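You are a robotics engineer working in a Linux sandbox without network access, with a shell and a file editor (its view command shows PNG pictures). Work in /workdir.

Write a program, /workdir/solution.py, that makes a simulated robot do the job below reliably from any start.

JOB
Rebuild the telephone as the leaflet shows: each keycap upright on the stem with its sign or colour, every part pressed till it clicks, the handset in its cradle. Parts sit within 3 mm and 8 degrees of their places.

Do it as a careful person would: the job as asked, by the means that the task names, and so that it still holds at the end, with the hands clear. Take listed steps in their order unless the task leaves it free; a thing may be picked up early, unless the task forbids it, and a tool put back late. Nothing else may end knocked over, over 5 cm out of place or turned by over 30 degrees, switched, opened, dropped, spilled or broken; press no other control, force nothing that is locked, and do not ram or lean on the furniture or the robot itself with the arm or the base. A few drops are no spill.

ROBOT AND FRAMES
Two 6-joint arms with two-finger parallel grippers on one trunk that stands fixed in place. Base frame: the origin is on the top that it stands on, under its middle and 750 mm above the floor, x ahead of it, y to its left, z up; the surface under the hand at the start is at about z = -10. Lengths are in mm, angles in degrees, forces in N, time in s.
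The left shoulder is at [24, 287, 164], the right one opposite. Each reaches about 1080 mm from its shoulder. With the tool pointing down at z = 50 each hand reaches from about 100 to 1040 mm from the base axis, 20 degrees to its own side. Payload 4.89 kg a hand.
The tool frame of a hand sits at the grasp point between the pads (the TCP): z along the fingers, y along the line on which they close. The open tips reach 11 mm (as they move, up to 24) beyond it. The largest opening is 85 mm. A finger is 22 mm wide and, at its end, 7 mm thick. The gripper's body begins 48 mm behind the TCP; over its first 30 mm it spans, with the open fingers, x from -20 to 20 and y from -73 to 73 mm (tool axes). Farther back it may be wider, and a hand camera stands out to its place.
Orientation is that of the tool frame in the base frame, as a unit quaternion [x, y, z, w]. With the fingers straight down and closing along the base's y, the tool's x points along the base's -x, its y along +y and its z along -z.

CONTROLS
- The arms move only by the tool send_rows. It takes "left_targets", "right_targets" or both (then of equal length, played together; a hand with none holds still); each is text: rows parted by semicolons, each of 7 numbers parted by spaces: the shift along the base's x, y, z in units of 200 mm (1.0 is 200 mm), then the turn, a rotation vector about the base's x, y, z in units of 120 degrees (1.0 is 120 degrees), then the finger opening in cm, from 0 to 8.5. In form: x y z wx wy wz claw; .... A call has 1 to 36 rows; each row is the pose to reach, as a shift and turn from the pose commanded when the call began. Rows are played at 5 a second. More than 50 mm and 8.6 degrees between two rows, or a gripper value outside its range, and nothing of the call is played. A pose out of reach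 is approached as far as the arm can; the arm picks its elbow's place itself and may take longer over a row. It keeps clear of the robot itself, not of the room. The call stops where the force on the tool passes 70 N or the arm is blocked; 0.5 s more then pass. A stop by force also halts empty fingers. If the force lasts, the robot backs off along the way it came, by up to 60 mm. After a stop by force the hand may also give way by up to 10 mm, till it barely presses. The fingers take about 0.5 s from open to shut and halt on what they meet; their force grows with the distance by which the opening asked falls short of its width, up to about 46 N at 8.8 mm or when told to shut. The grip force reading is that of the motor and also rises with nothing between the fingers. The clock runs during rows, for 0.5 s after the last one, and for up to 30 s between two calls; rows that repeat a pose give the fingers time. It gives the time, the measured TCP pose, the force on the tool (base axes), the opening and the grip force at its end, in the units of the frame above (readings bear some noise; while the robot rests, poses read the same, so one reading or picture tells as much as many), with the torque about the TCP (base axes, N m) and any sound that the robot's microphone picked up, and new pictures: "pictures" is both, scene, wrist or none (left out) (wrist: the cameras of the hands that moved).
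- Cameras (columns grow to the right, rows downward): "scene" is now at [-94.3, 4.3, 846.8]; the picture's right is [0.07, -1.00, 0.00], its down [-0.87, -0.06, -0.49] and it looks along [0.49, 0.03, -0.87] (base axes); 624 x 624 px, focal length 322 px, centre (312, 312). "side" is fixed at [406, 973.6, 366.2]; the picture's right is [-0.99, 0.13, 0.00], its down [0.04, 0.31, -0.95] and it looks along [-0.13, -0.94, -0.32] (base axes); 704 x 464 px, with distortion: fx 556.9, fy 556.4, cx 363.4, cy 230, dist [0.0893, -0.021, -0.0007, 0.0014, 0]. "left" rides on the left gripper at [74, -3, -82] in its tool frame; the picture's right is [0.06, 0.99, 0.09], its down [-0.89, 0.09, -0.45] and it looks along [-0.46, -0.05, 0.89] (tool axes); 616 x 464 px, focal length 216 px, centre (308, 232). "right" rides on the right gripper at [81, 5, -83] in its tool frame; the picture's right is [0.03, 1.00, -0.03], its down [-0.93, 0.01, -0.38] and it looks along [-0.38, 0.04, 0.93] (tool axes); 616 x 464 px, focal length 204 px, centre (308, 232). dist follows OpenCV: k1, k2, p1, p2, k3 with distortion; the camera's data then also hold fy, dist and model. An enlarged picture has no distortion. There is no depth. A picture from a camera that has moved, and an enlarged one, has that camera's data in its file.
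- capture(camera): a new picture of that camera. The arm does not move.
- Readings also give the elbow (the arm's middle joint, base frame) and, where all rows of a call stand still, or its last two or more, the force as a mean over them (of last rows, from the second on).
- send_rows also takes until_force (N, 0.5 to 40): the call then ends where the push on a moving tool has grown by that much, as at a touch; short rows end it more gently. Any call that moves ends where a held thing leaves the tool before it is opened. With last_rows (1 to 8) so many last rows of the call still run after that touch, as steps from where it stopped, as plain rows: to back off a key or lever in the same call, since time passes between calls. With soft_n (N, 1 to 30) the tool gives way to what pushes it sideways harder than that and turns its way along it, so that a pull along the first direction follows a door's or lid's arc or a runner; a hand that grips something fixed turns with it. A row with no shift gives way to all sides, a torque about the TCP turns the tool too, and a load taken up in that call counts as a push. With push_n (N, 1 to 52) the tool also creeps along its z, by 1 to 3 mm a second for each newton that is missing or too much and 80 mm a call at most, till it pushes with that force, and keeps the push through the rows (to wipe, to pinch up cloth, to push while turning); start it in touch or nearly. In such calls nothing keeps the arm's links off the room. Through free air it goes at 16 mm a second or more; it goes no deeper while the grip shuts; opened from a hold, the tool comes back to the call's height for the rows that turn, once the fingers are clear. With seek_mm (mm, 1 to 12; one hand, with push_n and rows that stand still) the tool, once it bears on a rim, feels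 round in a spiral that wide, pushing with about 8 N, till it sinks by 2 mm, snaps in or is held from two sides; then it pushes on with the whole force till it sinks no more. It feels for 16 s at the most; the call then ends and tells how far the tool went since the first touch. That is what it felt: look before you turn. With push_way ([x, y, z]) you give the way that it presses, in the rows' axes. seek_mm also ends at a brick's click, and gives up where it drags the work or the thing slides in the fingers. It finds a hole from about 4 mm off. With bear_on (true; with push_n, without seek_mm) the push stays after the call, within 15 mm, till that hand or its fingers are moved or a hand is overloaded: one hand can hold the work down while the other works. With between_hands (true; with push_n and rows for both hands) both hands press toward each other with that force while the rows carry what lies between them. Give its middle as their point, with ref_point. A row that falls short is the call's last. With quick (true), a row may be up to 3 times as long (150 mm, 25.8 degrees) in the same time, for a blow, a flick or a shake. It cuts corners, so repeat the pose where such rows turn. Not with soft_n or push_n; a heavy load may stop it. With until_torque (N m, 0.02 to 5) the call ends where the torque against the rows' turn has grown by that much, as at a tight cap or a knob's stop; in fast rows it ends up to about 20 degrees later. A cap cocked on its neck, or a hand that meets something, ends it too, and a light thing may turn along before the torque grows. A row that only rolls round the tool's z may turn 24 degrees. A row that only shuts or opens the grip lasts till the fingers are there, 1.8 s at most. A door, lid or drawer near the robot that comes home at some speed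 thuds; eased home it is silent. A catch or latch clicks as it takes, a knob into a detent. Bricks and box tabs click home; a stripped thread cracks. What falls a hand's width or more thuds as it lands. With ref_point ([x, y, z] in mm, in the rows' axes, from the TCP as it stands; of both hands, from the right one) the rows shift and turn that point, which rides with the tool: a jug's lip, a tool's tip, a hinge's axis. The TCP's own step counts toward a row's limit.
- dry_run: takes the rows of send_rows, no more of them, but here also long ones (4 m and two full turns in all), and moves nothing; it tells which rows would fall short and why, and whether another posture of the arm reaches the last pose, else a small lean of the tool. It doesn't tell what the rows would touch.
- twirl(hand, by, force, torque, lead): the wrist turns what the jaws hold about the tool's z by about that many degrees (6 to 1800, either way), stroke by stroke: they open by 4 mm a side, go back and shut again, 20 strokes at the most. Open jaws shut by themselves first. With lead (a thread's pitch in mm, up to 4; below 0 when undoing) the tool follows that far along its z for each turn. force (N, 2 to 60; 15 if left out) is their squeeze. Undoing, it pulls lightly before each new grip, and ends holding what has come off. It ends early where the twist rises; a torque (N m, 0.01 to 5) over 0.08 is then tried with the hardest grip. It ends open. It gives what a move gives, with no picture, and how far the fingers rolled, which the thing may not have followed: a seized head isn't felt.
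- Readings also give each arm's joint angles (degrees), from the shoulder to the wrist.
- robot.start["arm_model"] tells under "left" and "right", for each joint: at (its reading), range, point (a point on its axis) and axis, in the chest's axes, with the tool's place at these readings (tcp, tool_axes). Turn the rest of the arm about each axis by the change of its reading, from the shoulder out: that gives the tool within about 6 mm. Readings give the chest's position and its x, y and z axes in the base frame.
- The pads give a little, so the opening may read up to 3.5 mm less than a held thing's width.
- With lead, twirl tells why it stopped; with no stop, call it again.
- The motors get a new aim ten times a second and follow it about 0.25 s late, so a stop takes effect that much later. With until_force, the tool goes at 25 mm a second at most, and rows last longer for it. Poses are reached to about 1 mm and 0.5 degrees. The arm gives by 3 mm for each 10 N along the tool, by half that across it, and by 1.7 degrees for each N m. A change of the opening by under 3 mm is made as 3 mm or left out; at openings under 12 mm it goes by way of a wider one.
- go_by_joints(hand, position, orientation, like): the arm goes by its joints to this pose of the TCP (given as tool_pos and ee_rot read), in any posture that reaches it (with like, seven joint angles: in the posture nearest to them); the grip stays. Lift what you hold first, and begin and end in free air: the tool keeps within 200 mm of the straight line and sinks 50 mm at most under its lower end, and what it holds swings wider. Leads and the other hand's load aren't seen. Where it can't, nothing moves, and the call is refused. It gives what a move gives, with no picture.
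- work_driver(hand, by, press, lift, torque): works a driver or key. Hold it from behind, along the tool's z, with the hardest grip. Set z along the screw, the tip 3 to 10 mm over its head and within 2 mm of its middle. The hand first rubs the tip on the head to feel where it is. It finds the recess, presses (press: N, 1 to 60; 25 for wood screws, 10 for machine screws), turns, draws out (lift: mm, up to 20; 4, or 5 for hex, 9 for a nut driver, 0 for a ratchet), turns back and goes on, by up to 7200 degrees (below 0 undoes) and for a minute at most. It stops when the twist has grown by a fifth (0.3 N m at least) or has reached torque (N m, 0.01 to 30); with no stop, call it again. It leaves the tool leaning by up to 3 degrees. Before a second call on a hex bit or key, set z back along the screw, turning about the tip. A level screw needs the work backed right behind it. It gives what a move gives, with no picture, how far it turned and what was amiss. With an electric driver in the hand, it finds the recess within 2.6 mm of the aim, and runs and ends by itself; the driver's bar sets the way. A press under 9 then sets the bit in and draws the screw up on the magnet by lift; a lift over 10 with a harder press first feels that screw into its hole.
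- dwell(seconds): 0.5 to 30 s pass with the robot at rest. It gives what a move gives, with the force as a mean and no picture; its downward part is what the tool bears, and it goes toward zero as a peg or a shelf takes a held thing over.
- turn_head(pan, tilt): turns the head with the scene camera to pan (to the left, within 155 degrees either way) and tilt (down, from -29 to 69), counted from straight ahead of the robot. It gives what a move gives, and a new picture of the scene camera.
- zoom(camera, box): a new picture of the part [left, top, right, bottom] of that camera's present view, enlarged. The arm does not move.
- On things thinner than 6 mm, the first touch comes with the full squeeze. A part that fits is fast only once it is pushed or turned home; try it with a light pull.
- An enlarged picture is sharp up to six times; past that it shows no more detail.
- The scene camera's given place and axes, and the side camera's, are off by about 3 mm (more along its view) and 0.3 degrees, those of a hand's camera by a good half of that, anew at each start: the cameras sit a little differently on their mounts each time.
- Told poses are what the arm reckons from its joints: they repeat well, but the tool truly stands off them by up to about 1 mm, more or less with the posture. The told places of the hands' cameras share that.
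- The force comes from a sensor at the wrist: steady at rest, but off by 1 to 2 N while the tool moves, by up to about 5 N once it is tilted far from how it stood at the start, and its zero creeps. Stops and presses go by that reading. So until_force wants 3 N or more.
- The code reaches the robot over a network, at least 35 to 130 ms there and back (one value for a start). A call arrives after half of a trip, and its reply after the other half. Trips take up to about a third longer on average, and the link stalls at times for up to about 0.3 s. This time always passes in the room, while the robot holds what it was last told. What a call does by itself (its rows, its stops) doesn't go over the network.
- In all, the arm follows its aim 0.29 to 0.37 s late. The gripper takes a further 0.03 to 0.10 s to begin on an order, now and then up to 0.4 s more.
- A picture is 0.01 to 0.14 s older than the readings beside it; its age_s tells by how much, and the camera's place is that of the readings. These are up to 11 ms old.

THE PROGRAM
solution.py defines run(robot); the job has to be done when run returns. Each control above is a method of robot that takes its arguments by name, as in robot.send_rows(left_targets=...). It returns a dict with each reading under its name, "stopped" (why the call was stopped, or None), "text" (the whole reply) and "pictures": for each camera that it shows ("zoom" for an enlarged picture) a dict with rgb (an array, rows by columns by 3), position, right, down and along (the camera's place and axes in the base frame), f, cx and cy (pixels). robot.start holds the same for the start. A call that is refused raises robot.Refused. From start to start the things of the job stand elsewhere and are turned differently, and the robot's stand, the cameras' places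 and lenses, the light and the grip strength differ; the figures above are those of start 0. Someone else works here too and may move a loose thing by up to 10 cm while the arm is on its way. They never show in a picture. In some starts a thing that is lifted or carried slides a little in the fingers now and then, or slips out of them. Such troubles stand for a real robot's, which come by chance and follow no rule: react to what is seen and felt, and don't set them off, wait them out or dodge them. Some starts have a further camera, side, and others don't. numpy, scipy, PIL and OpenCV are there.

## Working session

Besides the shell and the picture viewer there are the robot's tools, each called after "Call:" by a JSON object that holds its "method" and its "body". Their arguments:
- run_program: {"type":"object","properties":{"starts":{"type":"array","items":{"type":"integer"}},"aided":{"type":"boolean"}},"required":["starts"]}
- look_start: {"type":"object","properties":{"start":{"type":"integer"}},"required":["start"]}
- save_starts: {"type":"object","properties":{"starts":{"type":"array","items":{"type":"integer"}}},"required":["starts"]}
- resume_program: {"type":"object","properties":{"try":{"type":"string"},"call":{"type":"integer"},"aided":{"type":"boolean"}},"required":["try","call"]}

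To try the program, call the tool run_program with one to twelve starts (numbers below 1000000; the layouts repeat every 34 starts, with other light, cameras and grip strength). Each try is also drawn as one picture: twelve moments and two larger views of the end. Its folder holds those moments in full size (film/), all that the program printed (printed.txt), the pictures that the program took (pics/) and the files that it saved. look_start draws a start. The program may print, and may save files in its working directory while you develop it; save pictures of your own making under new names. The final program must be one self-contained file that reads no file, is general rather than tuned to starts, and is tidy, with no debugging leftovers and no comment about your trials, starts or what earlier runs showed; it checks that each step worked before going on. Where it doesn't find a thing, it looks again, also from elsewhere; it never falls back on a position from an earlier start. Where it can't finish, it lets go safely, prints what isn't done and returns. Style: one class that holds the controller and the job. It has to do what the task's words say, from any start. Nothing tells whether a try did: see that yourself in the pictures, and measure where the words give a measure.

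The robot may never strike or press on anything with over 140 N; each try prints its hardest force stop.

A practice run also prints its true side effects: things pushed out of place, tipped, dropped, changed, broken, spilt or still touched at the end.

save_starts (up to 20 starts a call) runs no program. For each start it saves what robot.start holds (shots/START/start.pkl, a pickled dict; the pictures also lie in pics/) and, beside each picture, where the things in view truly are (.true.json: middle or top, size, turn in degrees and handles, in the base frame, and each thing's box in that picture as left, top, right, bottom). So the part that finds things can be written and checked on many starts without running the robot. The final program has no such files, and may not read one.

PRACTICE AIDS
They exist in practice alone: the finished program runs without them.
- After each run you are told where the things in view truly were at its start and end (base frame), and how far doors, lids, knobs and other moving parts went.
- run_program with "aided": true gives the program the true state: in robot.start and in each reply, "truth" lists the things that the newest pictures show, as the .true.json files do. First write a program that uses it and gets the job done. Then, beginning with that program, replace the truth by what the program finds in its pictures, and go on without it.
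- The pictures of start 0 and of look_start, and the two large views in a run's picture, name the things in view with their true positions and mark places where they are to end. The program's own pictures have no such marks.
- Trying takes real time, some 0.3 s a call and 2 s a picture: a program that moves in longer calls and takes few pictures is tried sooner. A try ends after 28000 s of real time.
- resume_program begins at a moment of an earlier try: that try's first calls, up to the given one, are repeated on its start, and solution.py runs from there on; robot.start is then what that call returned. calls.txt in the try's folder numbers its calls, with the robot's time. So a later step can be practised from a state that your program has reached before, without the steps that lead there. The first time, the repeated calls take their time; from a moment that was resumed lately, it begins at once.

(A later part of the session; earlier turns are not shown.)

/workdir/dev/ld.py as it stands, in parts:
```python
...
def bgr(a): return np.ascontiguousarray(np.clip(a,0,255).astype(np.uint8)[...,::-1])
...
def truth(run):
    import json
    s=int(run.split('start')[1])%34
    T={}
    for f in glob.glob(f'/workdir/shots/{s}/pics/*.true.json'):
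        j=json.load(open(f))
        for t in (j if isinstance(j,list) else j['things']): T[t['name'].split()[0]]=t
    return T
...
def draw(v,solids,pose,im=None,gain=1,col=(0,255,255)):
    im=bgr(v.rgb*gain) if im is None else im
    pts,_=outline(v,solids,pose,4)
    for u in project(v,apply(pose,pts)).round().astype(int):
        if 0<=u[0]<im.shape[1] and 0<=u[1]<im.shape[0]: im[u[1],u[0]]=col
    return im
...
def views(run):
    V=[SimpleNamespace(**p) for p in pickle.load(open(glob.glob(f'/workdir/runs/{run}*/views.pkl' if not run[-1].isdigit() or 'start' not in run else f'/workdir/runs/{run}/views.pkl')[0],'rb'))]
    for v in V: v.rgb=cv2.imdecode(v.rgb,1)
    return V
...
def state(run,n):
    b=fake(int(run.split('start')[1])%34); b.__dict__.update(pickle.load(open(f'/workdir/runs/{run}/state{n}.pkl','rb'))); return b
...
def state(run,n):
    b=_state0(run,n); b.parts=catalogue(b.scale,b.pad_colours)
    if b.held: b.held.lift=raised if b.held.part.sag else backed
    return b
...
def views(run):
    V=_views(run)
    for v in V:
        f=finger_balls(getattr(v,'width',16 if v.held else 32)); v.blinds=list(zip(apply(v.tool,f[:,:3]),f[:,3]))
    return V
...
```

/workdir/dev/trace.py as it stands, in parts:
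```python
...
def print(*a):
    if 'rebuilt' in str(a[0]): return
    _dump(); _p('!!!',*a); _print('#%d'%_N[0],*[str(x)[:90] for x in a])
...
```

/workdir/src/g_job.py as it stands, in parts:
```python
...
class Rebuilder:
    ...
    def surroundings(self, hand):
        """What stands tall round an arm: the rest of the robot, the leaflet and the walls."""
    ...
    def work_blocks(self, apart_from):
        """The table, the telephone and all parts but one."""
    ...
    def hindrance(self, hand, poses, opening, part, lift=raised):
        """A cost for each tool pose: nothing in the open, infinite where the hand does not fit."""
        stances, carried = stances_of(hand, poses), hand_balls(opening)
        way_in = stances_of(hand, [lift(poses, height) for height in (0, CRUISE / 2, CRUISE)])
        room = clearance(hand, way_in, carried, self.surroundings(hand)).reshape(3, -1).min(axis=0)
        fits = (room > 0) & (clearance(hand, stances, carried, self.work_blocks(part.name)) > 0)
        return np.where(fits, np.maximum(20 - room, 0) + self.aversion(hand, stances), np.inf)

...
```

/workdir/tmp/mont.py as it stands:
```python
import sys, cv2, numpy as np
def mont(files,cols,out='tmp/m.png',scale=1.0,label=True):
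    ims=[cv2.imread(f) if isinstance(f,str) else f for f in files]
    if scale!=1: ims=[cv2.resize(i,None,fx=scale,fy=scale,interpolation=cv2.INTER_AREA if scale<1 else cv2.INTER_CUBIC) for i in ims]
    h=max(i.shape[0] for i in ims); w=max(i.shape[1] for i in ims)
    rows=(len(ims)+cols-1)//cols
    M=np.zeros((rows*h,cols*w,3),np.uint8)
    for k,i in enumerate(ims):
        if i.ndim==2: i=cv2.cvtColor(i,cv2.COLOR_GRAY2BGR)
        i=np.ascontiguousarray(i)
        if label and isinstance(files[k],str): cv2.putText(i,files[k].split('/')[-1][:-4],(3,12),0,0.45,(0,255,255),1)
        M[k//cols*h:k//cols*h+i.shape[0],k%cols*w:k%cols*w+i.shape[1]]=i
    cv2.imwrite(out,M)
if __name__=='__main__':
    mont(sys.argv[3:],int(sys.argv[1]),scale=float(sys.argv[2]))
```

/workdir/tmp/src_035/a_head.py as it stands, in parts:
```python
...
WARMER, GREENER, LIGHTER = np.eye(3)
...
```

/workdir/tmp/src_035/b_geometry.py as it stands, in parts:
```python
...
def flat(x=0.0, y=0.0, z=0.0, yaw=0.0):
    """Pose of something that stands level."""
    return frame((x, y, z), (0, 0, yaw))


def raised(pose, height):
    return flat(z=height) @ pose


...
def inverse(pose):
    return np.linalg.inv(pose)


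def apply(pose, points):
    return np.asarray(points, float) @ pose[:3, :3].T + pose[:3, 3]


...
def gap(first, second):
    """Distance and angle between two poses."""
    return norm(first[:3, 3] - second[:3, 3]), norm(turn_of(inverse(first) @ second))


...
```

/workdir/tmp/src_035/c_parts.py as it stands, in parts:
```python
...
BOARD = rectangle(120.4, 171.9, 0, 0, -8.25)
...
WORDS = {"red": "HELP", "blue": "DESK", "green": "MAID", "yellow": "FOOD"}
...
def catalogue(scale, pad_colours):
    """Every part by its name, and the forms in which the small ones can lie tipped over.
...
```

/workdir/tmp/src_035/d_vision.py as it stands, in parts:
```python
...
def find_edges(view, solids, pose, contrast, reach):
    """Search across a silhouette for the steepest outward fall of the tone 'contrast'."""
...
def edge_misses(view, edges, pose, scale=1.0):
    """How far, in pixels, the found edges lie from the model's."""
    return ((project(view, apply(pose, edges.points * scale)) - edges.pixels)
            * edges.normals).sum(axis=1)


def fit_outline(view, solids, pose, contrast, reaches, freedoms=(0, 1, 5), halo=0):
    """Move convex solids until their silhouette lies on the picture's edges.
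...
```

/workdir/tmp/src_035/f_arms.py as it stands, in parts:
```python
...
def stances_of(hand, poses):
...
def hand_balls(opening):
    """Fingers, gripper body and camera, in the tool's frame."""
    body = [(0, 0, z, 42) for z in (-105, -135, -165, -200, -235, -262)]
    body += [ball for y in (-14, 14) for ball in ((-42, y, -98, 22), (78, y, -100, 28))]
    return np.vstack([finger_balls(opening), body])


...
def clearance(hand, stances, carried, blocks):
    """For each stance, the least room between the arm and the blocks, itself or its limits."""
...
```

```bash
cd /workdir && cat > tmp/q1.py <<'E'
exec(open('/workdir/dev/ld.py').read())
V=views('035_start87')
v=V[77]
print(v.tag,v.hand,v.seated,v.held and v.held[0])
mark=v.scale*BOARD
pose,share=fit_outline(v,[mark],v.phone,GREENER,(5,3,1.5,1))
print(inverse(v.phone)@pose,share)
pose2,share2=fit_outline(v,[mark],v.phone,GREENER,(1.5,1))
print(inverse(v.phone)@pose2,share2)
im=draw(v,[mark],pose)
im=draw(v,[mark],pose2,im=im,col=(255,0,255))
cv2.imwrite('tmp/m.png',cv2.resize(im,None,fx=1.5,fy=1.5))
E
python tmp/q1.py; grep -n -A75 'mount handset' runs/035_start87/log.txt | cut -c1-170 | head -90
```

```text
track_phone left ['HELP', 'FOOD', 'DESK', 'MAID', '5', '1', '3', '6', '4', '2', '7', '0', '9', '*', '#'] 8
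[[ 1.    0.    0.   -0.58]
 [-0.    1.    0.    3.73]
 [ 0.    0.    1.    0.  ]
 [ 0.    0.    0.    1.  ]] 0.9147286821705426
[[ 1.    0.    0.   -0.59]
 [-0.    1.    0.   -0.85]
 [ 0.    0.    1.    0.  ]
 [ 0.    0.    0.    1.  ]] 0.9180327868852459
804:  > mount handset
805-  > approach handset
806-  > park
807-      #476 t=679.9 r n=21 [-73.9, -175.0, 705.2] F [0.1, -0.6, 0.3] w 20.4   
808-      #477 t=685.0 l n=22 [269.1, 454.2, 102.4] F [1.0, 1.2, 1.6] w 38.9   
809-  > measure handset
810-      pic 93 #478
811-      fit_large (267.8 454.4 -1.6|79.8) 1.000
812-  < approach left w 29.6 lean 15 cost 16.1 direct True
813-  > pick
814-      #479 t=686.9 l n=4 [270.5, 453.4, 73.0] F [0.6, 1.5, 1.9] w 38.9   
815-      #480 t=689.2 l n=8 [271.7, 454.2, 37.9] F [0.9, 1.3, 2.0] w 38.9   
816-      #481 t=690.5 l n=2 [272.0, 454.3, 38.0] F [1.1, 0.2, 5.5] w 29.6   
817-  > seen_grip
818-  < seen_grip (-6.2 -0.0 39.3|90.0) d0.0
819-      #482 t=692.4 l n=5 [271.1, 453.6, 162.1] F [0.6, 1.6, 0.2] w 29.6   
820-  < pick held (-6.2 -0.0 39.3|90.0)
821-  > insert
822-      #483 t=696.2 l n=15 [331.9, 62.1, 161.7] F [0.8, 1.6, 0.5] w 29.6   
823-  > seen_grip
824-  < seen_grip (-6.2 -0.0 39.3|90.0) d0.0
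825-  > track_phone handset
826-      pic 94 #484
827-      fit_outline (276.1 -36.7 28.0|-91.5) d(-0.3 0.8 0.0|-0.1) 1.00
828-      #485 t=697.9 l n=4 [285.7, 64.4, 161.9] F [0.8, 1.2, 0.2] w 29.6   
829-  > slip_on 86.39663810960266
830-      #486 t=702.5 l n=19 [284.6, 64.2, 72.6] F [0.5, 1.4, 0.7] w 29.6  stopped in row 19 (left hand): the force on the tool changed by as much as was asked; the comm
831-  > press 17
832-      #487 t=703.7 l n=2 [285.1, 63.9, 72.5] F [-2.9, 0.8, 13.4] w 29.6   
833-      #488 t=704.6 l n=1 [285.3, 63.8, 72.5] F [-2.9, 3.3, 23.7] w 29.6   
834-      #489 t=705.6 l n=1 [284.6, 63.9, 72.5] F [0.8, 1.4, 1.4] w 29.6   
835-      #490 t=706.5 l n=1 [284.2, 63.8, 76.1] F [1.0, 1.1, 0.1] w 29.6   
836-      #491 t=707.8 l n=4 [285.8, 63.6, 75.1] F [0.5, 1.0, 0.5] w 29.6  stopped in row 4 (left hand): the force on the tool changed by as much as was asked; the comman
837-  > press 17
838-      #492 t=709.0 l n=2 [286.0, 63.4, 72.3] F [-2.4, 2.8, 8.4] w 29.6   
839-      #493 t=710.1 l n=2 [286.0, 63.2, 72.2] F [-5.3, 4.8, 21.6] w 29.6   
840-      #494 t=711.1 l n=1 [286.1, 63.3, 72.2] F [-1.4, 3.3, 9.2] w 29.6   
841-      #495 t=712.0 l n=1 [285.9, 63.3, 74.8] F [0.6, 0.9, 0.3] w 29.6   
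842-      #496 t=713.4 l n=4 [285.3, 65.1, 72.3] F [1.1, 1.3, 2.4] w 29.6  stopped in row 4 (left hand): the force on the tool changed by as much as was asked; the comman
843-  > press 17
844-      #497 t=714.6 l n=2 [285.6, 64.9, 72.2] F [-1.1, 1.9, 13.9] w 29.6   
845-      #498 t=715.5 l n=1 [285.8, 64.7, 72.2] F [-1.4, 2.3, 20.3] w 29.6   
846-      #499 t=716.5 l n=1 [284.8, 64.6, 72.1] F [0.8, 1.8, 3.3] w 29.6   
847-      #500 t=717.4 l n=1 [284.3, 64.7, 76.0] F [0.4, 1.3, 0.3] w 29.6   
848-      #501 t=718.9 l n=4 [283.7, 62.9, 72.3] F [0.8, 1.3, 1.7] w 29.6  stopped in row 4 (left hand): the force on the tool changed by as much as was asked; the comman
849-  > press 17
850-      #502 t=720.0 l n=2 [284.0, 62.8, 72.3] F [-2.3, 1.6, 15.1] w 29.6   
851-      #503 t=721.0 l n=1 [284.1, 62.9, 72.3] F [0.7, 2.6, 4.3] w 29.6   
852-      #504 t=722.0 l n=1 [283.9, 62.8, 75.9] F [0.4, 1.5, 0.3] w 29.6   
853-      #505 t=723.5 l n=4 [285.6, 64.8, 72.1] F [0.2, 1.6, 3.1] w 29.6  stopped in row 4 (left hand): the force on the tool changed by as much as was asked; the comman
854-  > press 17
855-      #506 t=724.6 l n=2 [286.1, 64.5, 72.1] F [-3.3, 2.5, 17.2] w 29.6   
856-      #507 t=725.6 l n=1 [286.1, 64.6, 72.1] F [0.1, 1.2, 2.0] w 29.6   
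857-      #508 t=726.5 l n=1 [286.2, 64.6, 75.6] F [0.7, 1.3, 0.2] w 29.6   
858-      #509 t=728.0 l n=4 [284.1, 64.1, 71.9] F [0.5, 1.6, 2.5] w 29.6  stopped in row 4 (left hand): the force on the tool changed by as much as was asked; the comman
859-  > press 17
860-      #510 t=729.2 l n=2 [284.3, 63.8, 71.9] F [-1.6, 4.5, 17.5] w 29.6   
861-      #511 t=730.1 l n=1 [283.4, 63.9, 72.0] F [0.6, 1.2, 0.8] w 29.6   
862-      #512 t=731.1 l n=1 [283.6, 63.9, 75.9] F [0.6, 1.1, 0.1] w 29.6   
863-      #513 t=732.5 l n=4 [285.4, 62.9, 72.0] F [1.0, 1.3, 1.9] w 29.6  stopped in row 4 (left hand): the force on the tool changed by as much as was asked; the comman
864-  > press 17
865-      #514 t=733.7 l n=2 [285.7, 62.8, 72.0] F [-1.4, 2.6, 15.7] w 29.6   
866-      #515 t=734.6 l n=1 [284.8, 62.8, 71.9] F [0.1, 1.5, 1.9] w 29.6   
867-      #516 t=735.6 l n=1 [284.9, 62.7, 75.8] F [0.3, 1.2, 0.1] w 29.6   
868-!!! handset: it does not slip onto its seat
869-      #517 t=737.1 l n=4 [284.8, 62.8, 151.3] F [0.8, 1.4, -0.2] w 29.6   
870-  > set_down
871-      #518 t=739.6 l n=7 [383.7, 240.6, 161.8] F [0.3, 0.6, 0.5] w 29.6   
872-      #519 t=747.5 l n=36 [383.9, 240.6, 55.0] F [0.3, 1.4, 0.5] w 29.6   
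873-      #520 t=749.6 l n=6 [384.4, 240.7, 42.4] F [1.2, 1.3, 2.7] w 29.6  stopped in row 6 (left hand): the force on the tool changed by as much as was asked; the comma
874-      #521 t=751.0 l n=2 [384.1, 240.7, 42.4] F [0.8, 1.1, 1.8] w 33.6   
875-      #522 t=752.4 l n=3 [383.8, 240.4, 106.2] F [0.1, 1.0, 0.8] w 33.6   
876-  > survey
877-  > park
878-      #523 t=757.4 l n=21 [-74.4, 174.2, 704.6] F [0.4, 1.0, 0.1] w 19.5   
879-  < survey phone (276.5 -36.7 28.0|-91.5) s 0.925 missing [] {'handset': '(379.6 241.0 -1.6|90.0)'}
880:  > mount handset
881-  > approach handset
882-      #542 t=769.5 l n=21 [379.2, 241.0, 101.8] F [0.0, 0.8, 0.8] w 38.9   
883-  > measure handset
884-      pic 95 #543
885-      fit_large (380.5 240.8 -1.6|90.1) 0.993
886-  < approach left w 29.6 lean -0 cost 1.9 direct True
887-  > pick
888-      #544 t=771.3 l n=4 [380.1, 241.0, 72.5] F [0.1, 0.9, 1.3] w 38.9   
889-      #545 t=773.7 l n=8 [380.3, 240.9, 37.7] F [0.0, 1.0, 0.8] w 38.9   
890-      #546 t=775.0 l n=2 [380.3, 241.0, 37.8] F [0.5, 1.2, 1.2] w 29.6   
891-  > seen_grip
892-  < seen_grip (-0.2 0.0 39.4|90.0) d0.0
893-      #547 t=776.9 l n=5 [380.1, 240.9, 161.7] F [0.1, 0.9, -0.5] w 29.6   
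```

View /workdir/tmp/m.png

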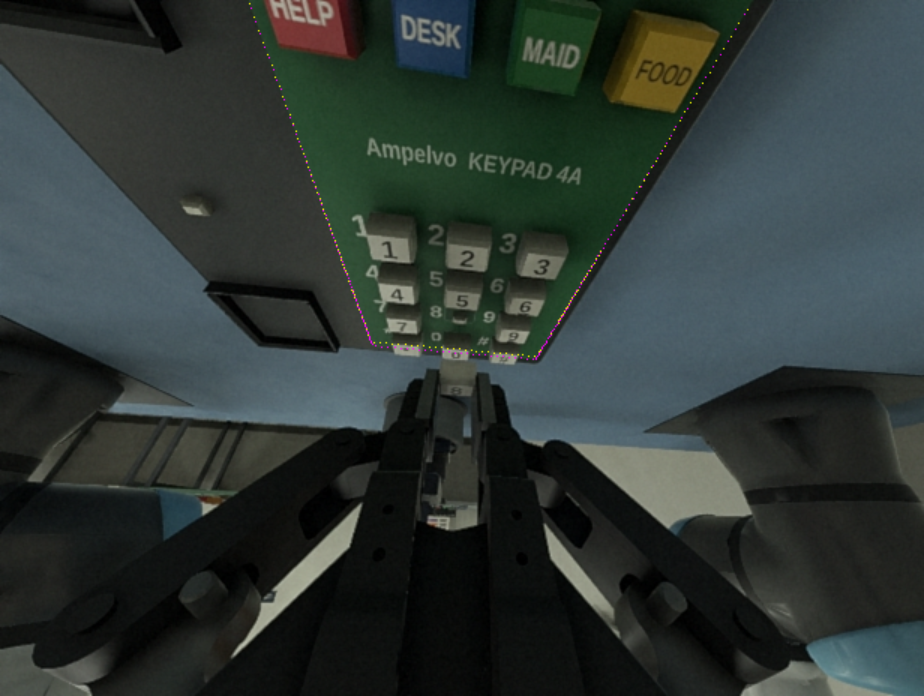

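```bash
cd /workdir && cat tmp/t6.py; grep -n -B62 -A3 '!!!' runs/035_start102/log.txt | cut -c1-190 | head -90
```

```text
exec(open('/workdir/dev/ld.py').read())
import re
rng=np.random.default_rng(0); T=[];Fa=[];t0=time.time()
for log in sorted(glob.glob('runs/03[234]*/log.txt')):
    run=log.split('/')[1]; t=open(log).read(); V=views(run)
    for m in re.findall(r'track_phone (.*)\n\s+pic (\d+) #\d+\n\s+fit_outline \((\S+) (\S+) (\S+)\|(\S+)\).* (\S+)\n',t):
        if m[0] in('knob','hook cap','handset'): continue
        v=V[int(m[1])]; p=flat(*map(float,m[2:6])); B=[v.scale*BOARD]
        q,s=fit_outline(v,B,v.phone,GREENER,(5,3,1.5,1)); T.append((round(s,2),float(m[6]),round(gap(p,q)[0],1),m[0],run))
        if rng.uniform()<.4:
            g=p@flat(*rng.uniform(-15,15,2),0,rng.uniform(-3,3))
            q,s=fit_outline(v,B,g,GREENER,(5,3,1.5,1))
            if gap(p,q)[0]>1: Fa.append(round(s,2))
print(len(T),time.time()-t0); print(*[' '.join(map(str,x)) for x in sorted(T)[:10]],sep=' | '); print(*[' '.join(map(str,x)) for x in sorted(T,key=lambda x:-x[2])[:8]],sep=' | '); print(len(Fa),np.sort(Fa)[::-1][:20])
330-  > press 30
331-      #189 t=259.3 r n=4 [289.5, 109.8, 51.3] F [-4.8, -6.4, 22.4] w 18.0 snap  
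332-      #190 t=260.2 r n=1 [289.5, 109.7, 51.3] F [-0.9, -1.3, 2.7] w 18.0   
333-      #191 t=261.5 r n=2 [289.5, 109.7, 51.0] F [0.2, -0.7, -0.5] w 21.7   
334-      #192 t=262.6 r n=2 [289.9, 109.8, 83.2] F [-0.2, -0.3, -0.4] w 21.7   
335-  > mount 2
336-  > approach 2
337-      #193 t=268.6 r n=20 [216.4, 379.2, 83.4] F [0.0, 0.7, -0.1] w 21.7   
338-      #194 t=270.3 r n=5 [195.9, 418.6, 82.8] F [0.4, 0.4, -0.6] w 21.7   
339-  > measure 2
340-      pic 46 #195
341-      examine 2 (171.1 416.6 -9.1|-174.0) 0.994
342-  < approach right w 13.9 lean -15 cost 86.0 direct True
343-  > pick
344-      #196 t=272.8 r n=5 [183.0, 418.0, 35.0] F [0.2, 0.7, -0.2] w 21.7   
345-      #197 t=274.5 r n=5 [178.2, 417.2, 18.7] F [0.3, 1.4, -0.3] w 21.7   
346-      #198 t=275.9 r n=2 [178.2, 417.2, 18.8] F [0.6, 1.1, 0.8] w 13.9   
347-  > seen_grip
348-      pic 47 #199
349-  < seen_grip (1.0 0.3 28.6|179.5) d0.7
350-      #200 t=277.4 r n=3 [195.4, 419.0, 82.9] F [-0.7, 0.4, -0.6] w 13.9   
351-  < pick held (1.0 0.3 28.6|179.5)
352-  > insert
353-      #201 t=282.1 r n=20 [284.9, 224.4, 82.5] F [0.5, 0.6, 0.2] w 13.9   
354-      #202 t=286.0 r n=16 [315.5, 85.8, 82.8] F [0.6, 0.4, -0.1] w 13.9   
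355-  > seen_grip
356-      pic 48 #203
357-  < seen_grip (1.0 0.3 28.6|179.5) d0.0
358-  > track_phone 2
359-      pic 49 #204
360-      fit_outline (316.9 79.5 22.8|-86.7) d(0.1 0.2 0.0|0.1) 0.93
361-  > slip_on 24.121463178683406
362-      #205 t=288.2 r n=6 [316.5, 86.3, 52.3] F [0.1, 1.5, 0.9] w 13.9   
363-  > press 30
364-      #206 t=289.7 r n=4 [316.8, 86.5, 51.0] F [-3.0, -2.1, 23.0] w 13.9 snap  
365-      #207 t=290.6 r n=1 [316.8, 86.4, 51.1] F [0.0, 3.1, 2.8] w 13.9   
366-      #208 t=291.8 r n=2 [315.7, 85.9, 50.8] F [-3.5, 2.2, 3.0] w 18.3   
367-      #209 t=292.9 r n=2 [316.6, 85.1, 82.6] F [-0.1, 0.5, -0.7] w 18.0   
368-  > mount 9
369-  > approach 9
370-      #210 t=296.7 r n=13 [284.9, 315.5, 82.9] F [-0.2, -0.4, 0.2] w 27.3   
371-  > measure 9
372-      pic 50 #211
373-      examine 9 (283.7 316.3 -9.1|-88.5) 0.990
374-  < approach right w 17.9 lean -0 cost 1.7 direct True
375-  > pick
376-      #212 t=298.6 r n=5 [283.5, 316.1, 35.2] F [0.0, -0.1, 0.2] w 27.3   
377-      #213 t=300.3 r n=5 [283.7, 315.8, 19.0] F [-0.1, 0.4, 0.2] w 27.3   
378-      #214 t=301.8 r n=2 [283.7, 315.8, 19.1] F [-0.4, -0.1, 0.1] w 18.0   
379-  > seen_grip
380-      pic 51 #215
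381-  < seen_grip (0.1 0.3 28.2|-90.0) d0.3
382-      #216 t=303.3 r n=3 [283.5, 316.1, 83.1] F [-0.3, 0.1, -0.5] w 18.0   
383-  < pick held (0.1 0.3 28.2|-90.0)
384-  > insert
385-      #217 t=305.8 r n=9 [268.0, 44.5, 82.6] F [-0.3, -0.6, -0.2] w 18.0   
386-  > seen_grip
387-      pic 52 #218
388-  < seen_grip (0.1 0.3 28.2|-90.0) d0.0
389-  > track_phone 9
390-      pic 53 #219
391-      fit_outline (314.1 78.7 22.8|-85.1) d(0.6 -2.8 0.0|1.6) 0.47
392:!!! 9: the telephone is not where it was
393-  > set_down
394-      #220 t=308.3 r n=7 [230.2, -120.1, 82.7] F [0.1, 0.6, -0.1] w 18.0   
395-      #221 t=313.4 r n=22 [230.0, -120.1, 19.3] F [-0.1, -0.6, 2.6] w 18.0   
```

```bash
cd /workdir && cat > tmp/q2.py <<'E'
exec(open('/workdir/dev/ld.py').read())
V=views('035_start102')
for k in range(44,56):
    v=V[k]; t=[x for n,x in v.truth.items() if 'base' in n or 'phone' in n]
    print(k,v.n,v.tag,[(x.get('middle'),x.get('turn')) for x in t])
mont([bgr(V[k].rgb) for k in (48,49,50,53)],2)
E
python tmp/q2.py; ls runs/035_start102 runs/035_start102/film; sed -n 200,220p runs/035_start102/calls.txt | cut -c1-200
```

```text
44 186 seen_grip [(None, None)]
45 187 track_phone [(None, None)]
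46 195 measure [(None, None)]
47 199 seen_grip [(None, None)]
48 203 seen_grip [(None, None)]
49 204 track_phone [(None, None)]
50 211 measure [(None, None)]
51 215 seen_grip [(None, None)]
52 218 seen_grip [(None, None)]
53 219 track_phone [(None, None)]
54 244 measure [(None, None)]
55 248 seen_grip [(None, None)]
runs/035_start102:
calls.txt
film
film.png
log.txt
printed.txt
solution.py
state219.pkl
views.pkl

runs/035_start102/film:
00_0s.png
01_35s.png
02_63s.png
03_87s.png
04_114s.png
05_147s.png
06_196s.png
07_246s.png
08_306s.png
09_377s.png
10_466s.png
11_563s.png
200 277.4 s send_rows
201 282.1 s send_rows
202 286.0 s send_rows
203 286.1 s zoom
204 286.1 s zoom
205 288.2 s send_rows
206 289.7 s send_rows
207 290.6 s send_rows
208 291.8 s send_rows
209 292.9 s send_rows
210 296.7 s send_rows
211 296.7 s zoom
212 298.6 s send_rows
213 300.3 s send_rows
214 301.8 s send_rows
215 301.8 s zoom
216 303.3 s send_rows
217 305.8 s send_rows
218 305.9 s zoom
219 305.9 s zoom
220 308.3 s send_rows
```

View /workdir/tmp/m.png

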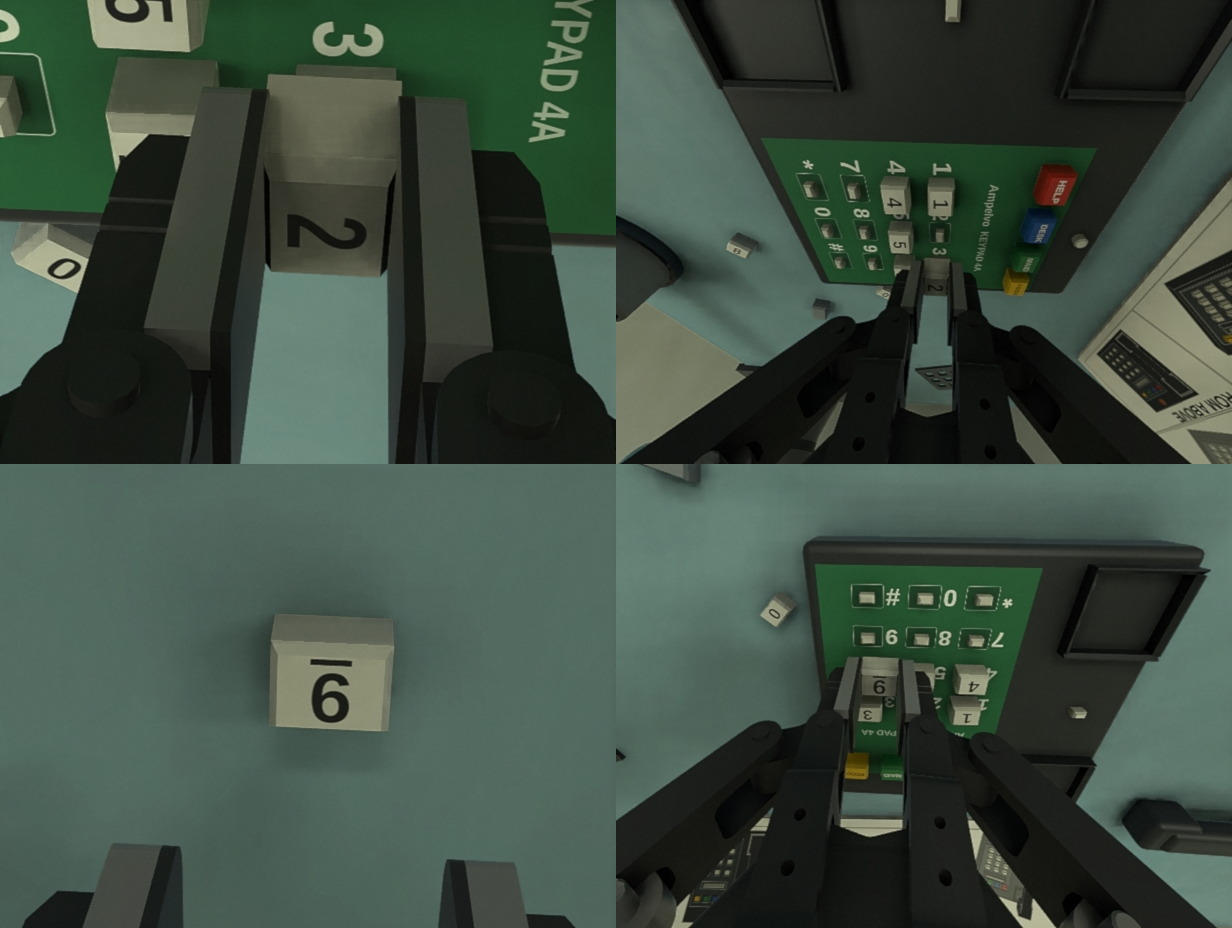

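```bash
cd /workdir && cat > tmp/q2.py <<'E'
exec(open('/workdir/dev/ld.py').read())
V=views('035_start102')
for k in range(44,56):
    v=V[k]; t=[x for n,x in v.truth.items() if 'base' in n or 'phone' in n]
    print(k,v.n,v.tag,[{a:b for a,b in x.items() if a not in('box','name','size')} for x in t])
b=state('035_start102',219)
v=V[49]
st=stances_of('right',v.tool); print(st)
goal=raised(v.tool,-31.8)
print(stances_of('right',goal))
b.loose['2']=flat(171.1,416.6,-9.1,-174); 
print(b.hindrance('right',goal[None],18,b.parts['2']))
for i,bl in enumerate(b.surroundings('right')):
    c=clearance('right',stances_of('right',goal[None]),hand_balls(18),[bl])
    if c[0]<60: print(i,c)
for i,bl in enumerate(b.work_blocks('2')):
    c=clearance('right',stances_of('right',goal[None]),hand_balls(18),[bl])
    if c[0]<8: print('w',i,c)
E
python tmp/q2.py; cat src/f_arms.py
```

```text
44 186 seen_grip [{'centre': [317.0, 116.0, 10.0], 'yaw': -87.0, 'tilt': 0, 'foot_top_z': [-10.0, 30.0]}]
45 187 track_phone [{'centre': [317.0, 116.0, 10.0], 'yaw': -87.0, 'tilt': 0, 'foot_top_z': [-10.0, 30.0]}]
46 195 measure [{'centre': [317.0, 115.0, 10.0], 'yaw': -87.0, 'tilt': 0, 'foot_top_z': [-10.0, 30.0]}]
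47 199 seen_grip [{'centre': [317.0, 115.0, 10.0], 'yaw': -87.0, 'tilt': 0, 'foot_top_z': [-10.0, 30.0]}]
48 203 seen_grip [{'centre': [317.0, 115.0, 10.0], 'yaw': -87.0, 'tilt': 0, 'foot_top_z': [-10.0, 30.0]}]
49 204 track_phone [{'centre': [317.0, 115.0, 10.0], 'yaw': -87.0, 'tilt': 0, 'foot_top_z': [-10.0, 30.0]}]
50 211 measure [{'centre': [314.0, 108.0, 10.0], 'yaw': -85.0, 'tilt': 0, 'foot_top_z': [-10.0, 30.0]}]
51 215 seen_grip [{'centre': [314.0, 108.0, 10.0], 'yaw': -85.0, 'tilt': 0, 'foot_top_z': [-10.0, 30.0]}]
52 218 seen_grip [{'centre': [314.0, 108.0, 10.0], 'yaw': -85.0, 'tilt': 0, 'foot_top_z': [-10.0, 30.0]}]
53 219 track_phone [{'centre': [314.0, 108.0, 10.0], 'yaw': -85.0, 'tilt': 0, 'foot_top_z': [-10.0, 30.0]}]
54 244 measure [{'centre': [314.0, 108.0, 10.0], 'yaw': -85.0, 'tilt': 0, 'foot_top_z': [-10.0, 30.0]}]
55 248 seen_grip [{'centre': [314.0, 108.0, 10.0], 'yaw': -85.0, 'tilt': 0, 'foot_top_z': [-10.0, 30.0]}]
[[  53.67  607.1    82.8    11.66   -9.56 -142.04]]
[[  53.67  607.1    51.     11.66   -9.56 -142.04]]
[0.]
0 [28.96]
1 [28.96]
2 [28.96]
3 [28.96]
4 [28.96]
5 [28.96]
6 [28.96]
7 [28.96]
8 [28.96]
9 [28.96]
10 [28.96]
11 [28.96]
12 [28.96]
13 [28.96]
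14 [28.96]
15 [28.96]
16 [28.96]
17 [28.96]
18 [28.96]
19 [28.96]
20 [28.96]
21 [28.96]
22 [28.96]
23 [28.96]
24 [28.96]
25 [28.96]
26 [28.96]
27 [28.96]
28 [28.96]
29 [28.96]
30 [28.96]
31 [28.96]
32 [28.96]
33 [28.96]
34 [28.96]
w 1 [1.5]
w 21 [0.34]

# ---------------------------------------------------------------------------------- the arms
# A stance is (heading, reach, height of the tool, pitch, tilt, roll).  Each entry belongs to one
# or two joints, so a straight line between two stances is a move that the arm can follow.
# The arms are modelled as balls (x, y, z, radius), everything else as rounded blocks.

SIDES = {"left": 1, "right": -1}
UPPER_ARM, FOREARM, WRIST_LINK, WRIST_OFFSET, HAND_LENGTH, FINGERTIP = 425, 392, 100, 134, 242, 23.6
DOWN = frame(turn=(0, 180, 0))
PARKED = {hand: flat(-74, 175 * side, 705, -90 * side) @ DOWN for hand, side in SIDES.items()}
STIFFNESS = 2.9
ROW_SHIFT, ROW_TURN = 45, 8.3
STANCE_SPEEDS = np.array([22, 220, 220, 35, 35, 40])
DETOURS = (-50, -300, -100, 0, 0, 0), (50, 300, 400, 0, 0, 0)


def shoulder(hand):
    return np.array([60.0, 420 * SIDES[hand], 164])


def stances_of(hand, poses):
    poses = np.reshape(poses, (-1, 4, 4))
    x, y, _ = (poses[:, :3, 3] - HAND_LENGTH * poses[:, :3, 2] - shoulder(hand)).T
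    reach = np.sqrt(np.maximum(x * x + y * y - WRIST_OFFSET ** 2, 1))
    heading = np.arctan2(y, x) + SIDES[hand] * np.arctan2(WRIST_OFFSET, reach)
    wrist = (Rotation.from_euler("z", -heading[:, None])
             * Rotation.from_matrix((poses @ DOWN)[:, :3, :3]))
    return np.column_stack([np.degrees(heading), reach, poses[:, 2, 3],
                            wrist.as_euler("YXZ", degrees=True)])


def poses_of(hand, stances):
    swing = Rotation.from_euler("z", stances[:, :1], degrees=True)
    poses = np.tile(np.eye(4), (len(stances), 1, 1))
    bend = Rotation.from_euler("YXZ", stances[:, 3:], degrees=True)
    poses[:, :3, :3] = (swing * bend).as_matrix()
    poses = poses @ DOWN
    wrist = swing.apply(stances[:, 1:2] * (1, 0, 0) - (0, WRIST_OFFSET * SIDES[hand], 0))
    poses[:, :3, 3] = shoulder(hand) + wrist + HAND_LENGTH * poses[:, :3, 2]
    poses[:, 2, 3] = stances[:, 2]
    return poses


def finger_balls(opening):
    """Both fingers with their linkage, in the tool's frame."""
    half = opening / 2
    finger = [(x, half + 3.8, z, 3.9) for x in (-7.5, 0, 7.5) for z in (20, 13, 6, -1)]
    finger += [(x, half + out, z, radius) for x in (-9, 9)
               for out, z, radius in ((9, -14, 10), (22, -27, 13), (34, -46, 16))]
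    finger += [(0, 52, -68, 23), (0, 22, -62, 26)]
    return np.vstack([finger, np.multiply(finger, (1, -1, 1, 1))])


def hand_balls(opening):
    """Fingers, gripper body and camera, in the tool's frame."""
    body = [(0, 0, z, 42) for z in (-105, -135, -165, -200, -235, -262)]
    body += [ball for y in (-14, 14) for ball in ((-42, y, -98, 22), (78, y, -100, 28))]
    return np.vstack([finger_balls(opening), body])


def arm_balls(hand, stances, carried):
    """Balls of the upper arm, the forearm and what the tool carries; and the joints' reserve."""
    poses = poses_of(hand, stances)
    pitch = np.radians(stances[:, 3])
    wrist = stances[:, 1] + 1j * (poses[:, 2, 3] - HAND_LENGTH * poses[:, 2, 2] - shoulder(hand)[2])
    cuff = wrist - WRIST_LINK * np.exp(-1j * pitch)
    span = abs(cuff)
    cosine = (UPPER_ARM ** 2 + span ** 2 - FOREARM ** 2) / (2 * UPPER_ARM * span)
    elbow = UPPER_ARM * cuff / span * np.exp(1j * np.arccos(np.clip(cosine, -1, 1)))

    def link(start, start_offset, end, end_offset, radius, count):
        upright = np.linspace(start, end, count, axis=1)
        inward = SIDES[hand] * np.linspace(start_offset, end_offset, count)
        level = (upright.real - 1j * inward) * np.exp(1j * np.radians(stances[:, :1]))
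        return (np.stack([level.real, level.imag, upright.imag, np.zeros(level.shape)], axis=2)
                + (*shoulder(hand), radius))

    upper = link(0 * elbow, 138, elbow, 138, 66, 8)
    lower = np.hstack([link(elbow, 70, elbow, 10, 66, 2), link(elbow, 7, cuff, 7, 52, 9),
                       link(cuff - 28j, 7, cuff - 28j, 50, 52, 2),
                       link(cuff, 50, cuff, WRIST_OFFSET, 50, 3),
                       link(cuff, WRIST_OFFSET, wrist, WRIST_OFFSET, 48, 3)])
    tool = np.tile(carried, (len(poses), 1, 1))
    tool[..., :3] = carried[:, :3] @ poses[:, :3, :3].transpose(0, 2, 1) + poses[:, None, :3, 3]
    reserve = np.min([800 - span, span - 140, stances[:, 1] - 60, 171 - abs(stances[:, 5]),
                      165 - abs(stances[:, 0])], axis=0)
    return upper, lower, tool, reserve


def block(pose, corners, margin):
    """The block that holds these corners, grown by a margin."""
    low, high = np.min(corners, axis=0), np.max(corners, axis=0)
    return inverse(pose @ frame((low + high) / 2)), (high - low) / 2, margin


def floor(level):
    """The block that fills everything below a level."""
    return block(flat(), [(-2e3, -2e3, -2e3), (2e3, 2e3, level)], 0)


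def robot_blocks():
    """The two feet of the arms, and the post with its bracket, pole and head."""
    level = flat()
    feet = [block(frame(shoulder(hand) * (1, 1, 0)), [(0, 0, 42), (0, 0, top)], radius)
            for hand in SIDES for top, radius in ((42, 100), (205, 72))]
    return feet + [block(level, [(0, 0, -20), (0, 0, 22)], 54),
                   block(level, [(-34, -34, 0), (34, 34, 88)], 8),
                   block(level, [(-75, -27, 88), (72, 27, 108)], 3),
                   block(frame((-3, 0, 108), (0, -11.9, 0)), [(0, 0, 0), (0, 0, 720)], 32),
                   block(frame((-3, 0, 108), (0, -11.9, 0)), [(0, 0, 220), (0, 0, 400)], 46),
                   block(frame((-130, 0, 860)), [(0, 0, 0)], 75)]


def distance_to(blocks, points):
    nearest = np.full(np.shape(points)[:-1], np.inf)
    for into, half, margin in blocks:
        beyond = abs(apply(into, points)) - half
        distance = norm(np.maximum(beyond, 0)) + np.minimum(beyond.max(axis=-1), 0)
        nearest = np.minimum(nearest, distance - margin)
    return nearest


def clearance(hand, stances, carried, blocks):
    """For each stance, the least room between the arm and the blocks, itself or its limits."""
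    upper, lower, tool, reserve = arm_balls(hand, stances, carried)
    balls = np.hstack([upper[:, 3:], lower, tool])
    outer = (distance_to(blocks, balls[..., :3]) - balls[..., 3]).min(axis=1)
    own = norm(tool[:, :, None, :3] - upper[:, None, :, :3]) - tool[..., 3:] - upper[:, None, :, 3]
    return np.min([outer, own.min(axis=(1, 2)) - 15, reserve], axis=0)


def duration(first, second):
    """Roughly the seconds that the move between two stances takes."""
    return norm((first - second) / STANCE_SPEEDS)


def sweep(hand, start, end):
    """Stances from one to another, each within a row's length of the one before."""
    poses = poses_of(hand, np.linspace(start, end, 21))
    shift = norm(np.diff(poses[:, :3, 3], axis=0)).max() / ROW_SHIFT
    turn = norm(turn_of(inverse(poses[:-1]) @ poses[1:])).max() / ROW_TURN
    return np.linspace(start, end, int(20 * max(shift, turn)) + 2)[1:]


def line(start, end, step=ROW_SHIFT):
    """Poses on the straight way from one to another."""
    shift, turn = end[:3, 3] - start[:3, 3], turn_of(inverse(start) @ end)
    count = int(max(norm(shift) / step, norm(turn) / ROW_TURN)) + 1
    return [frame(shift * share) @ start @ frame(turn=turn * share)
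            for share in np.arange(1, count + 1) / count]


def route(start, goal, room):
    """A short chain of stances from start to goal on which room(stances) stays positive, or None.

    Two random trees grow toward each other.  Near an end that lacks room, the way may lack as much.
    """
    ends = np.array([start, goal])
    lacks = 2 - room(ends)
    random = np.random.default_rng(0)

    def advance(first, second):
        way = np.linspace(first, second, int(12 * duration(first, second)) + 3)
        excused = lacks - 15 * np.maximum(duration(way[:, None], ends) - 0.5, 0)
        blocked = room(way) + excused.max(axis=1, initial=0) < 0
        return way[blocked.argmax() * 3 // 4] if blocked.any() else second

    def is_free(*stances):
        return all(advance(*leg) is leg[1] for leg in itertools.pairwise(stances))

    def tightened(chain):
        for pull in (1, 1, 0.5, 0.5, 0.25, 1):
            for index in range(len(chain) - 2, 0, -1):
                before, corner, after = chain[index - 1:index + 2]
                instead = [] if pull == 1 else [corner + pull * ((before + after) / 2 - corner)]
                if is_free(before, *instead, after):
                    chain[index:index + 1] = instead
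        return chain

    if is_free(start, goal):
        return [start, goal]
    trees = [[start]], [[goal]]
    for count in range(1500):
        shares = np.clip(random.uniform(-0.4, 1.4, 3), 0, 1)[[0, 0, 0, 1, 1, 2]]
        target = start + shares * (goal - start) + random.uniform(*DETOURS) * random.uniform()
        for tree in trees[::1 if count % 2 else -1]:
            chain = tree[duration(np.array([branch[-1] for branch in tree]), target).argmin()]
            target = advance(chain[-1], target)
            tree.append(chain + [target])
        forward, backward = (tree[-1] for tree in trees)
        if forward[-1] is backward[-1]:
            return tightened(forward + backward[-2::-1])
    return None


def grip_pose(hold, yaw, lean, shift=0):
    """The tool's pose on a part.  It leans about the line on which the fingers close."""
    sine, cosine = abs(np.sin(np.radians(lean))), np.cos(np.radians(lean))
    pivot = flat(0, 0, hold + max(11 * sine - 2, 0) + 10 * cosine, yaw)
    return pivot @ frame((shift, 0, 0), (0, lean, 0)) @ DOWN @ flat(z=10 - FINGERTIP)


def rolled(form, grip):
    """A leaning grip after a quarter turn to the other side, high enough for the fingertips."""
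    grip = frame(turn=(0, np.copysign(90, grip[0, 2]), 0)) @ raised(grip, -form.height / 2)
    tips = apply(grip, [(x, 0, FINGERTIP) for x in (-11, 11)])
    return raised(grip, max(np.ptp(form.solids[0][:, 0]) / 2, 3 - tips[:, 2].min()))


def vantages(point, distance, leans, ahead=50):
    """Tool poses all round from which the hand's camera sees a point clear of the fingers."""
    standoff = DOWN @ flat(-ahead, 0, -distance)
    return np.array([flat(*point, yaw) @ frame(turn=(0, lean, 0)) @ standoff
                     for yaw in range(0, 360, 15) for lean in leans])
```

```bash
cd /workdir && cat > tmp/t7.py <<'E'
exec(open('/workdir/dev/ld.py').read())
import re
rng=np.random.default_rng(0); T=[];Fa=[];Fb=[];t0=time.time()
for log in sorted(glob.glob('runs/03[2345]*/log.txt')):
    run=log.split('/')[1]; t=open(log).read(); V=views(run)
    for m in re.findall(r'track_phone (.*)\n\s+pic (\d+) #\d+\n\s+fit_outline \((\S+) (\S+) (\S+)\|(\S+)\).* (\S+)\n',t):
        if m[0] in('knob','hook cap','handset'): continue
        v=V[int(m[1])]; B=[v.scale*BOARD]
        parts=catalogue(v.scale,list(WORDS))
        q0,s0=fit_outline(v,B,v.phone,GREENER,(5,3,1.5,1))
        # weakest direction
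        def weak(q):
            e=find_edges(v,B,q,GREENER,1)
            if len(e.points)<8: return 0
            m0=edge_misses(v,e,q); ok=abs(m0)<1.5
            J=np.array([edge_misses(v,e,q@flat(*d))-m0 for d in ((1,0,0,0),(0,1,0,0),(0,0,0,1))]).T[ok]
            return round(float(np.sqrt(np.diag(np.linalg.inv(J.T@J+1e-6*np.eye(3))))[:2].max()),2)
        w0=weak(q0)
        v.blinds+=[(apply(v.phone@parts[n].seats[0],(0,0,6)),12) for n in v.seated if n in parts and len(n)<5]
        q,s=fit_outline(v,B,v.phone,GREENER,(5,3,1.5,1))
        T.append((round(s,2),round(s0,2),round(gap(q0,q)[0],1),round(gap(v.phone,q0)[0],1),round(gap(v.phone,q)[0],1),w0,weak(q),m[0],run,m[1]))
print(len(T),time.time()-t0)
for key in (lambda x:x[0],lambda x:-x[2],lambda x:-x[6],lambda x:-x[4]): print(*[' '.join(map(str,x)) for x in sorted(T,key=key)[:8]],sep='\n'); print()
E
python tmp/t7.py
```

```text
480 40.035810232162476
0.13 0.13 0.0 2.1 2.1 0.59 0.59 FOOD 033_start76 13
0.46 0.48 0.0 4.8 4.8 0.46 0.46 9 032_start68 54
0.46 0.47 0.5 2.9 2.8 1000.0 1000.0 9 035_start102 53
0.61 0.64 0.0 0.1 0.1 1000.0 1000.0 face plate 033_start76 83
0.62 0.62 0.0 0.4 0.4 0.12 0.12 face plate 034_start80 80
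0.64 0.64 0.0 1.4 1.4 0.25 0.25 face plate 032_start81 83
0.67 0.7 0.1 1.0 0.9 0.08 0.09 face plate 032_start70 78
0.67 0.69 0.1 0.8 0.8 0.08 0.09 face plate 035_start85 77

1.0 0.91 4.7 3.8 1.1 0.64 0.85 8 035_start87 77
0.95 0.92 0.9 2.8 1.9 0.39 0.45 7 033_start79 79
0.46 0.47 0.5 2.9 2.8 1000.0 1000.0 9 035_start102 53
0.7 0.71 0.5 0.5 0.2 0.09 0.09 face plate 035_start102 81
1.0 0.94 0.3 1.0 1.0 0.48 0.7 8 032_start53 73
0.94 0.92 0.3 1.6 1.4 0.39 0.49 7 032_start79 70
0.7 0.71 0.3 0.6 0.4 0.09 0.09 face plate 033_start68 81
1.0 1.0 0.3 1.7 1.9 0.2 0.23 0 033_start79 83

0.61 0.64 0.0 0.1 0.1 1000.0 1000.0 face plate 033_start76 83
0.46 0.47 0.5 2.9 2.8 1000.0 1000.0 9 035_start102 53
1.0 0.91 4.7 3.8 1.1 0.64 0.85 8 035_start87 77
1.0 0.94 0.3 1.0 1.0 0.48 0.7 8 032_start53 73
0.13 0.13 0.0 2.1 2.1 0.59 0.59 FOOD 033_start76 13
0.99 0.91 0.0 0.2 0.2 0.58 0.58 8 033_start75 74
0.94 0.92 0.3 1.6 1.4 0.39 0.49 7 032_start79 70
0.46 0.48 0.0 4.8 4.8 0.46 0.46 9 032_start68 54

0.46 0.48 0.0 4.8 4.8 0.46 0.46 9 032_start68 54
0.95 0.89 0.0 3.8 3.8 0.21 0.21 * 035_start86 54
0.69 0.71 0.1 3.5 3.4 0.08 0.1 face plate 035_start104 77
0.46 0.47 0.5 2.9 2.8 1000.0 1000.0 9 035_start102 53
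0.99 0.97 0.0 2.4 2.4 0.09 0.09 2 033_start79 36
0.13 0.13 0.0 2.1 2.1 0.59 0.59 FOOD 033_start76 13
1.0 0.97 0.0 2.1 2.1 0.08 0.08 2 035_start85 45
0.94 0.94 0.0 2.0 2.0 0.07 0.07 7 034_start80 53
```

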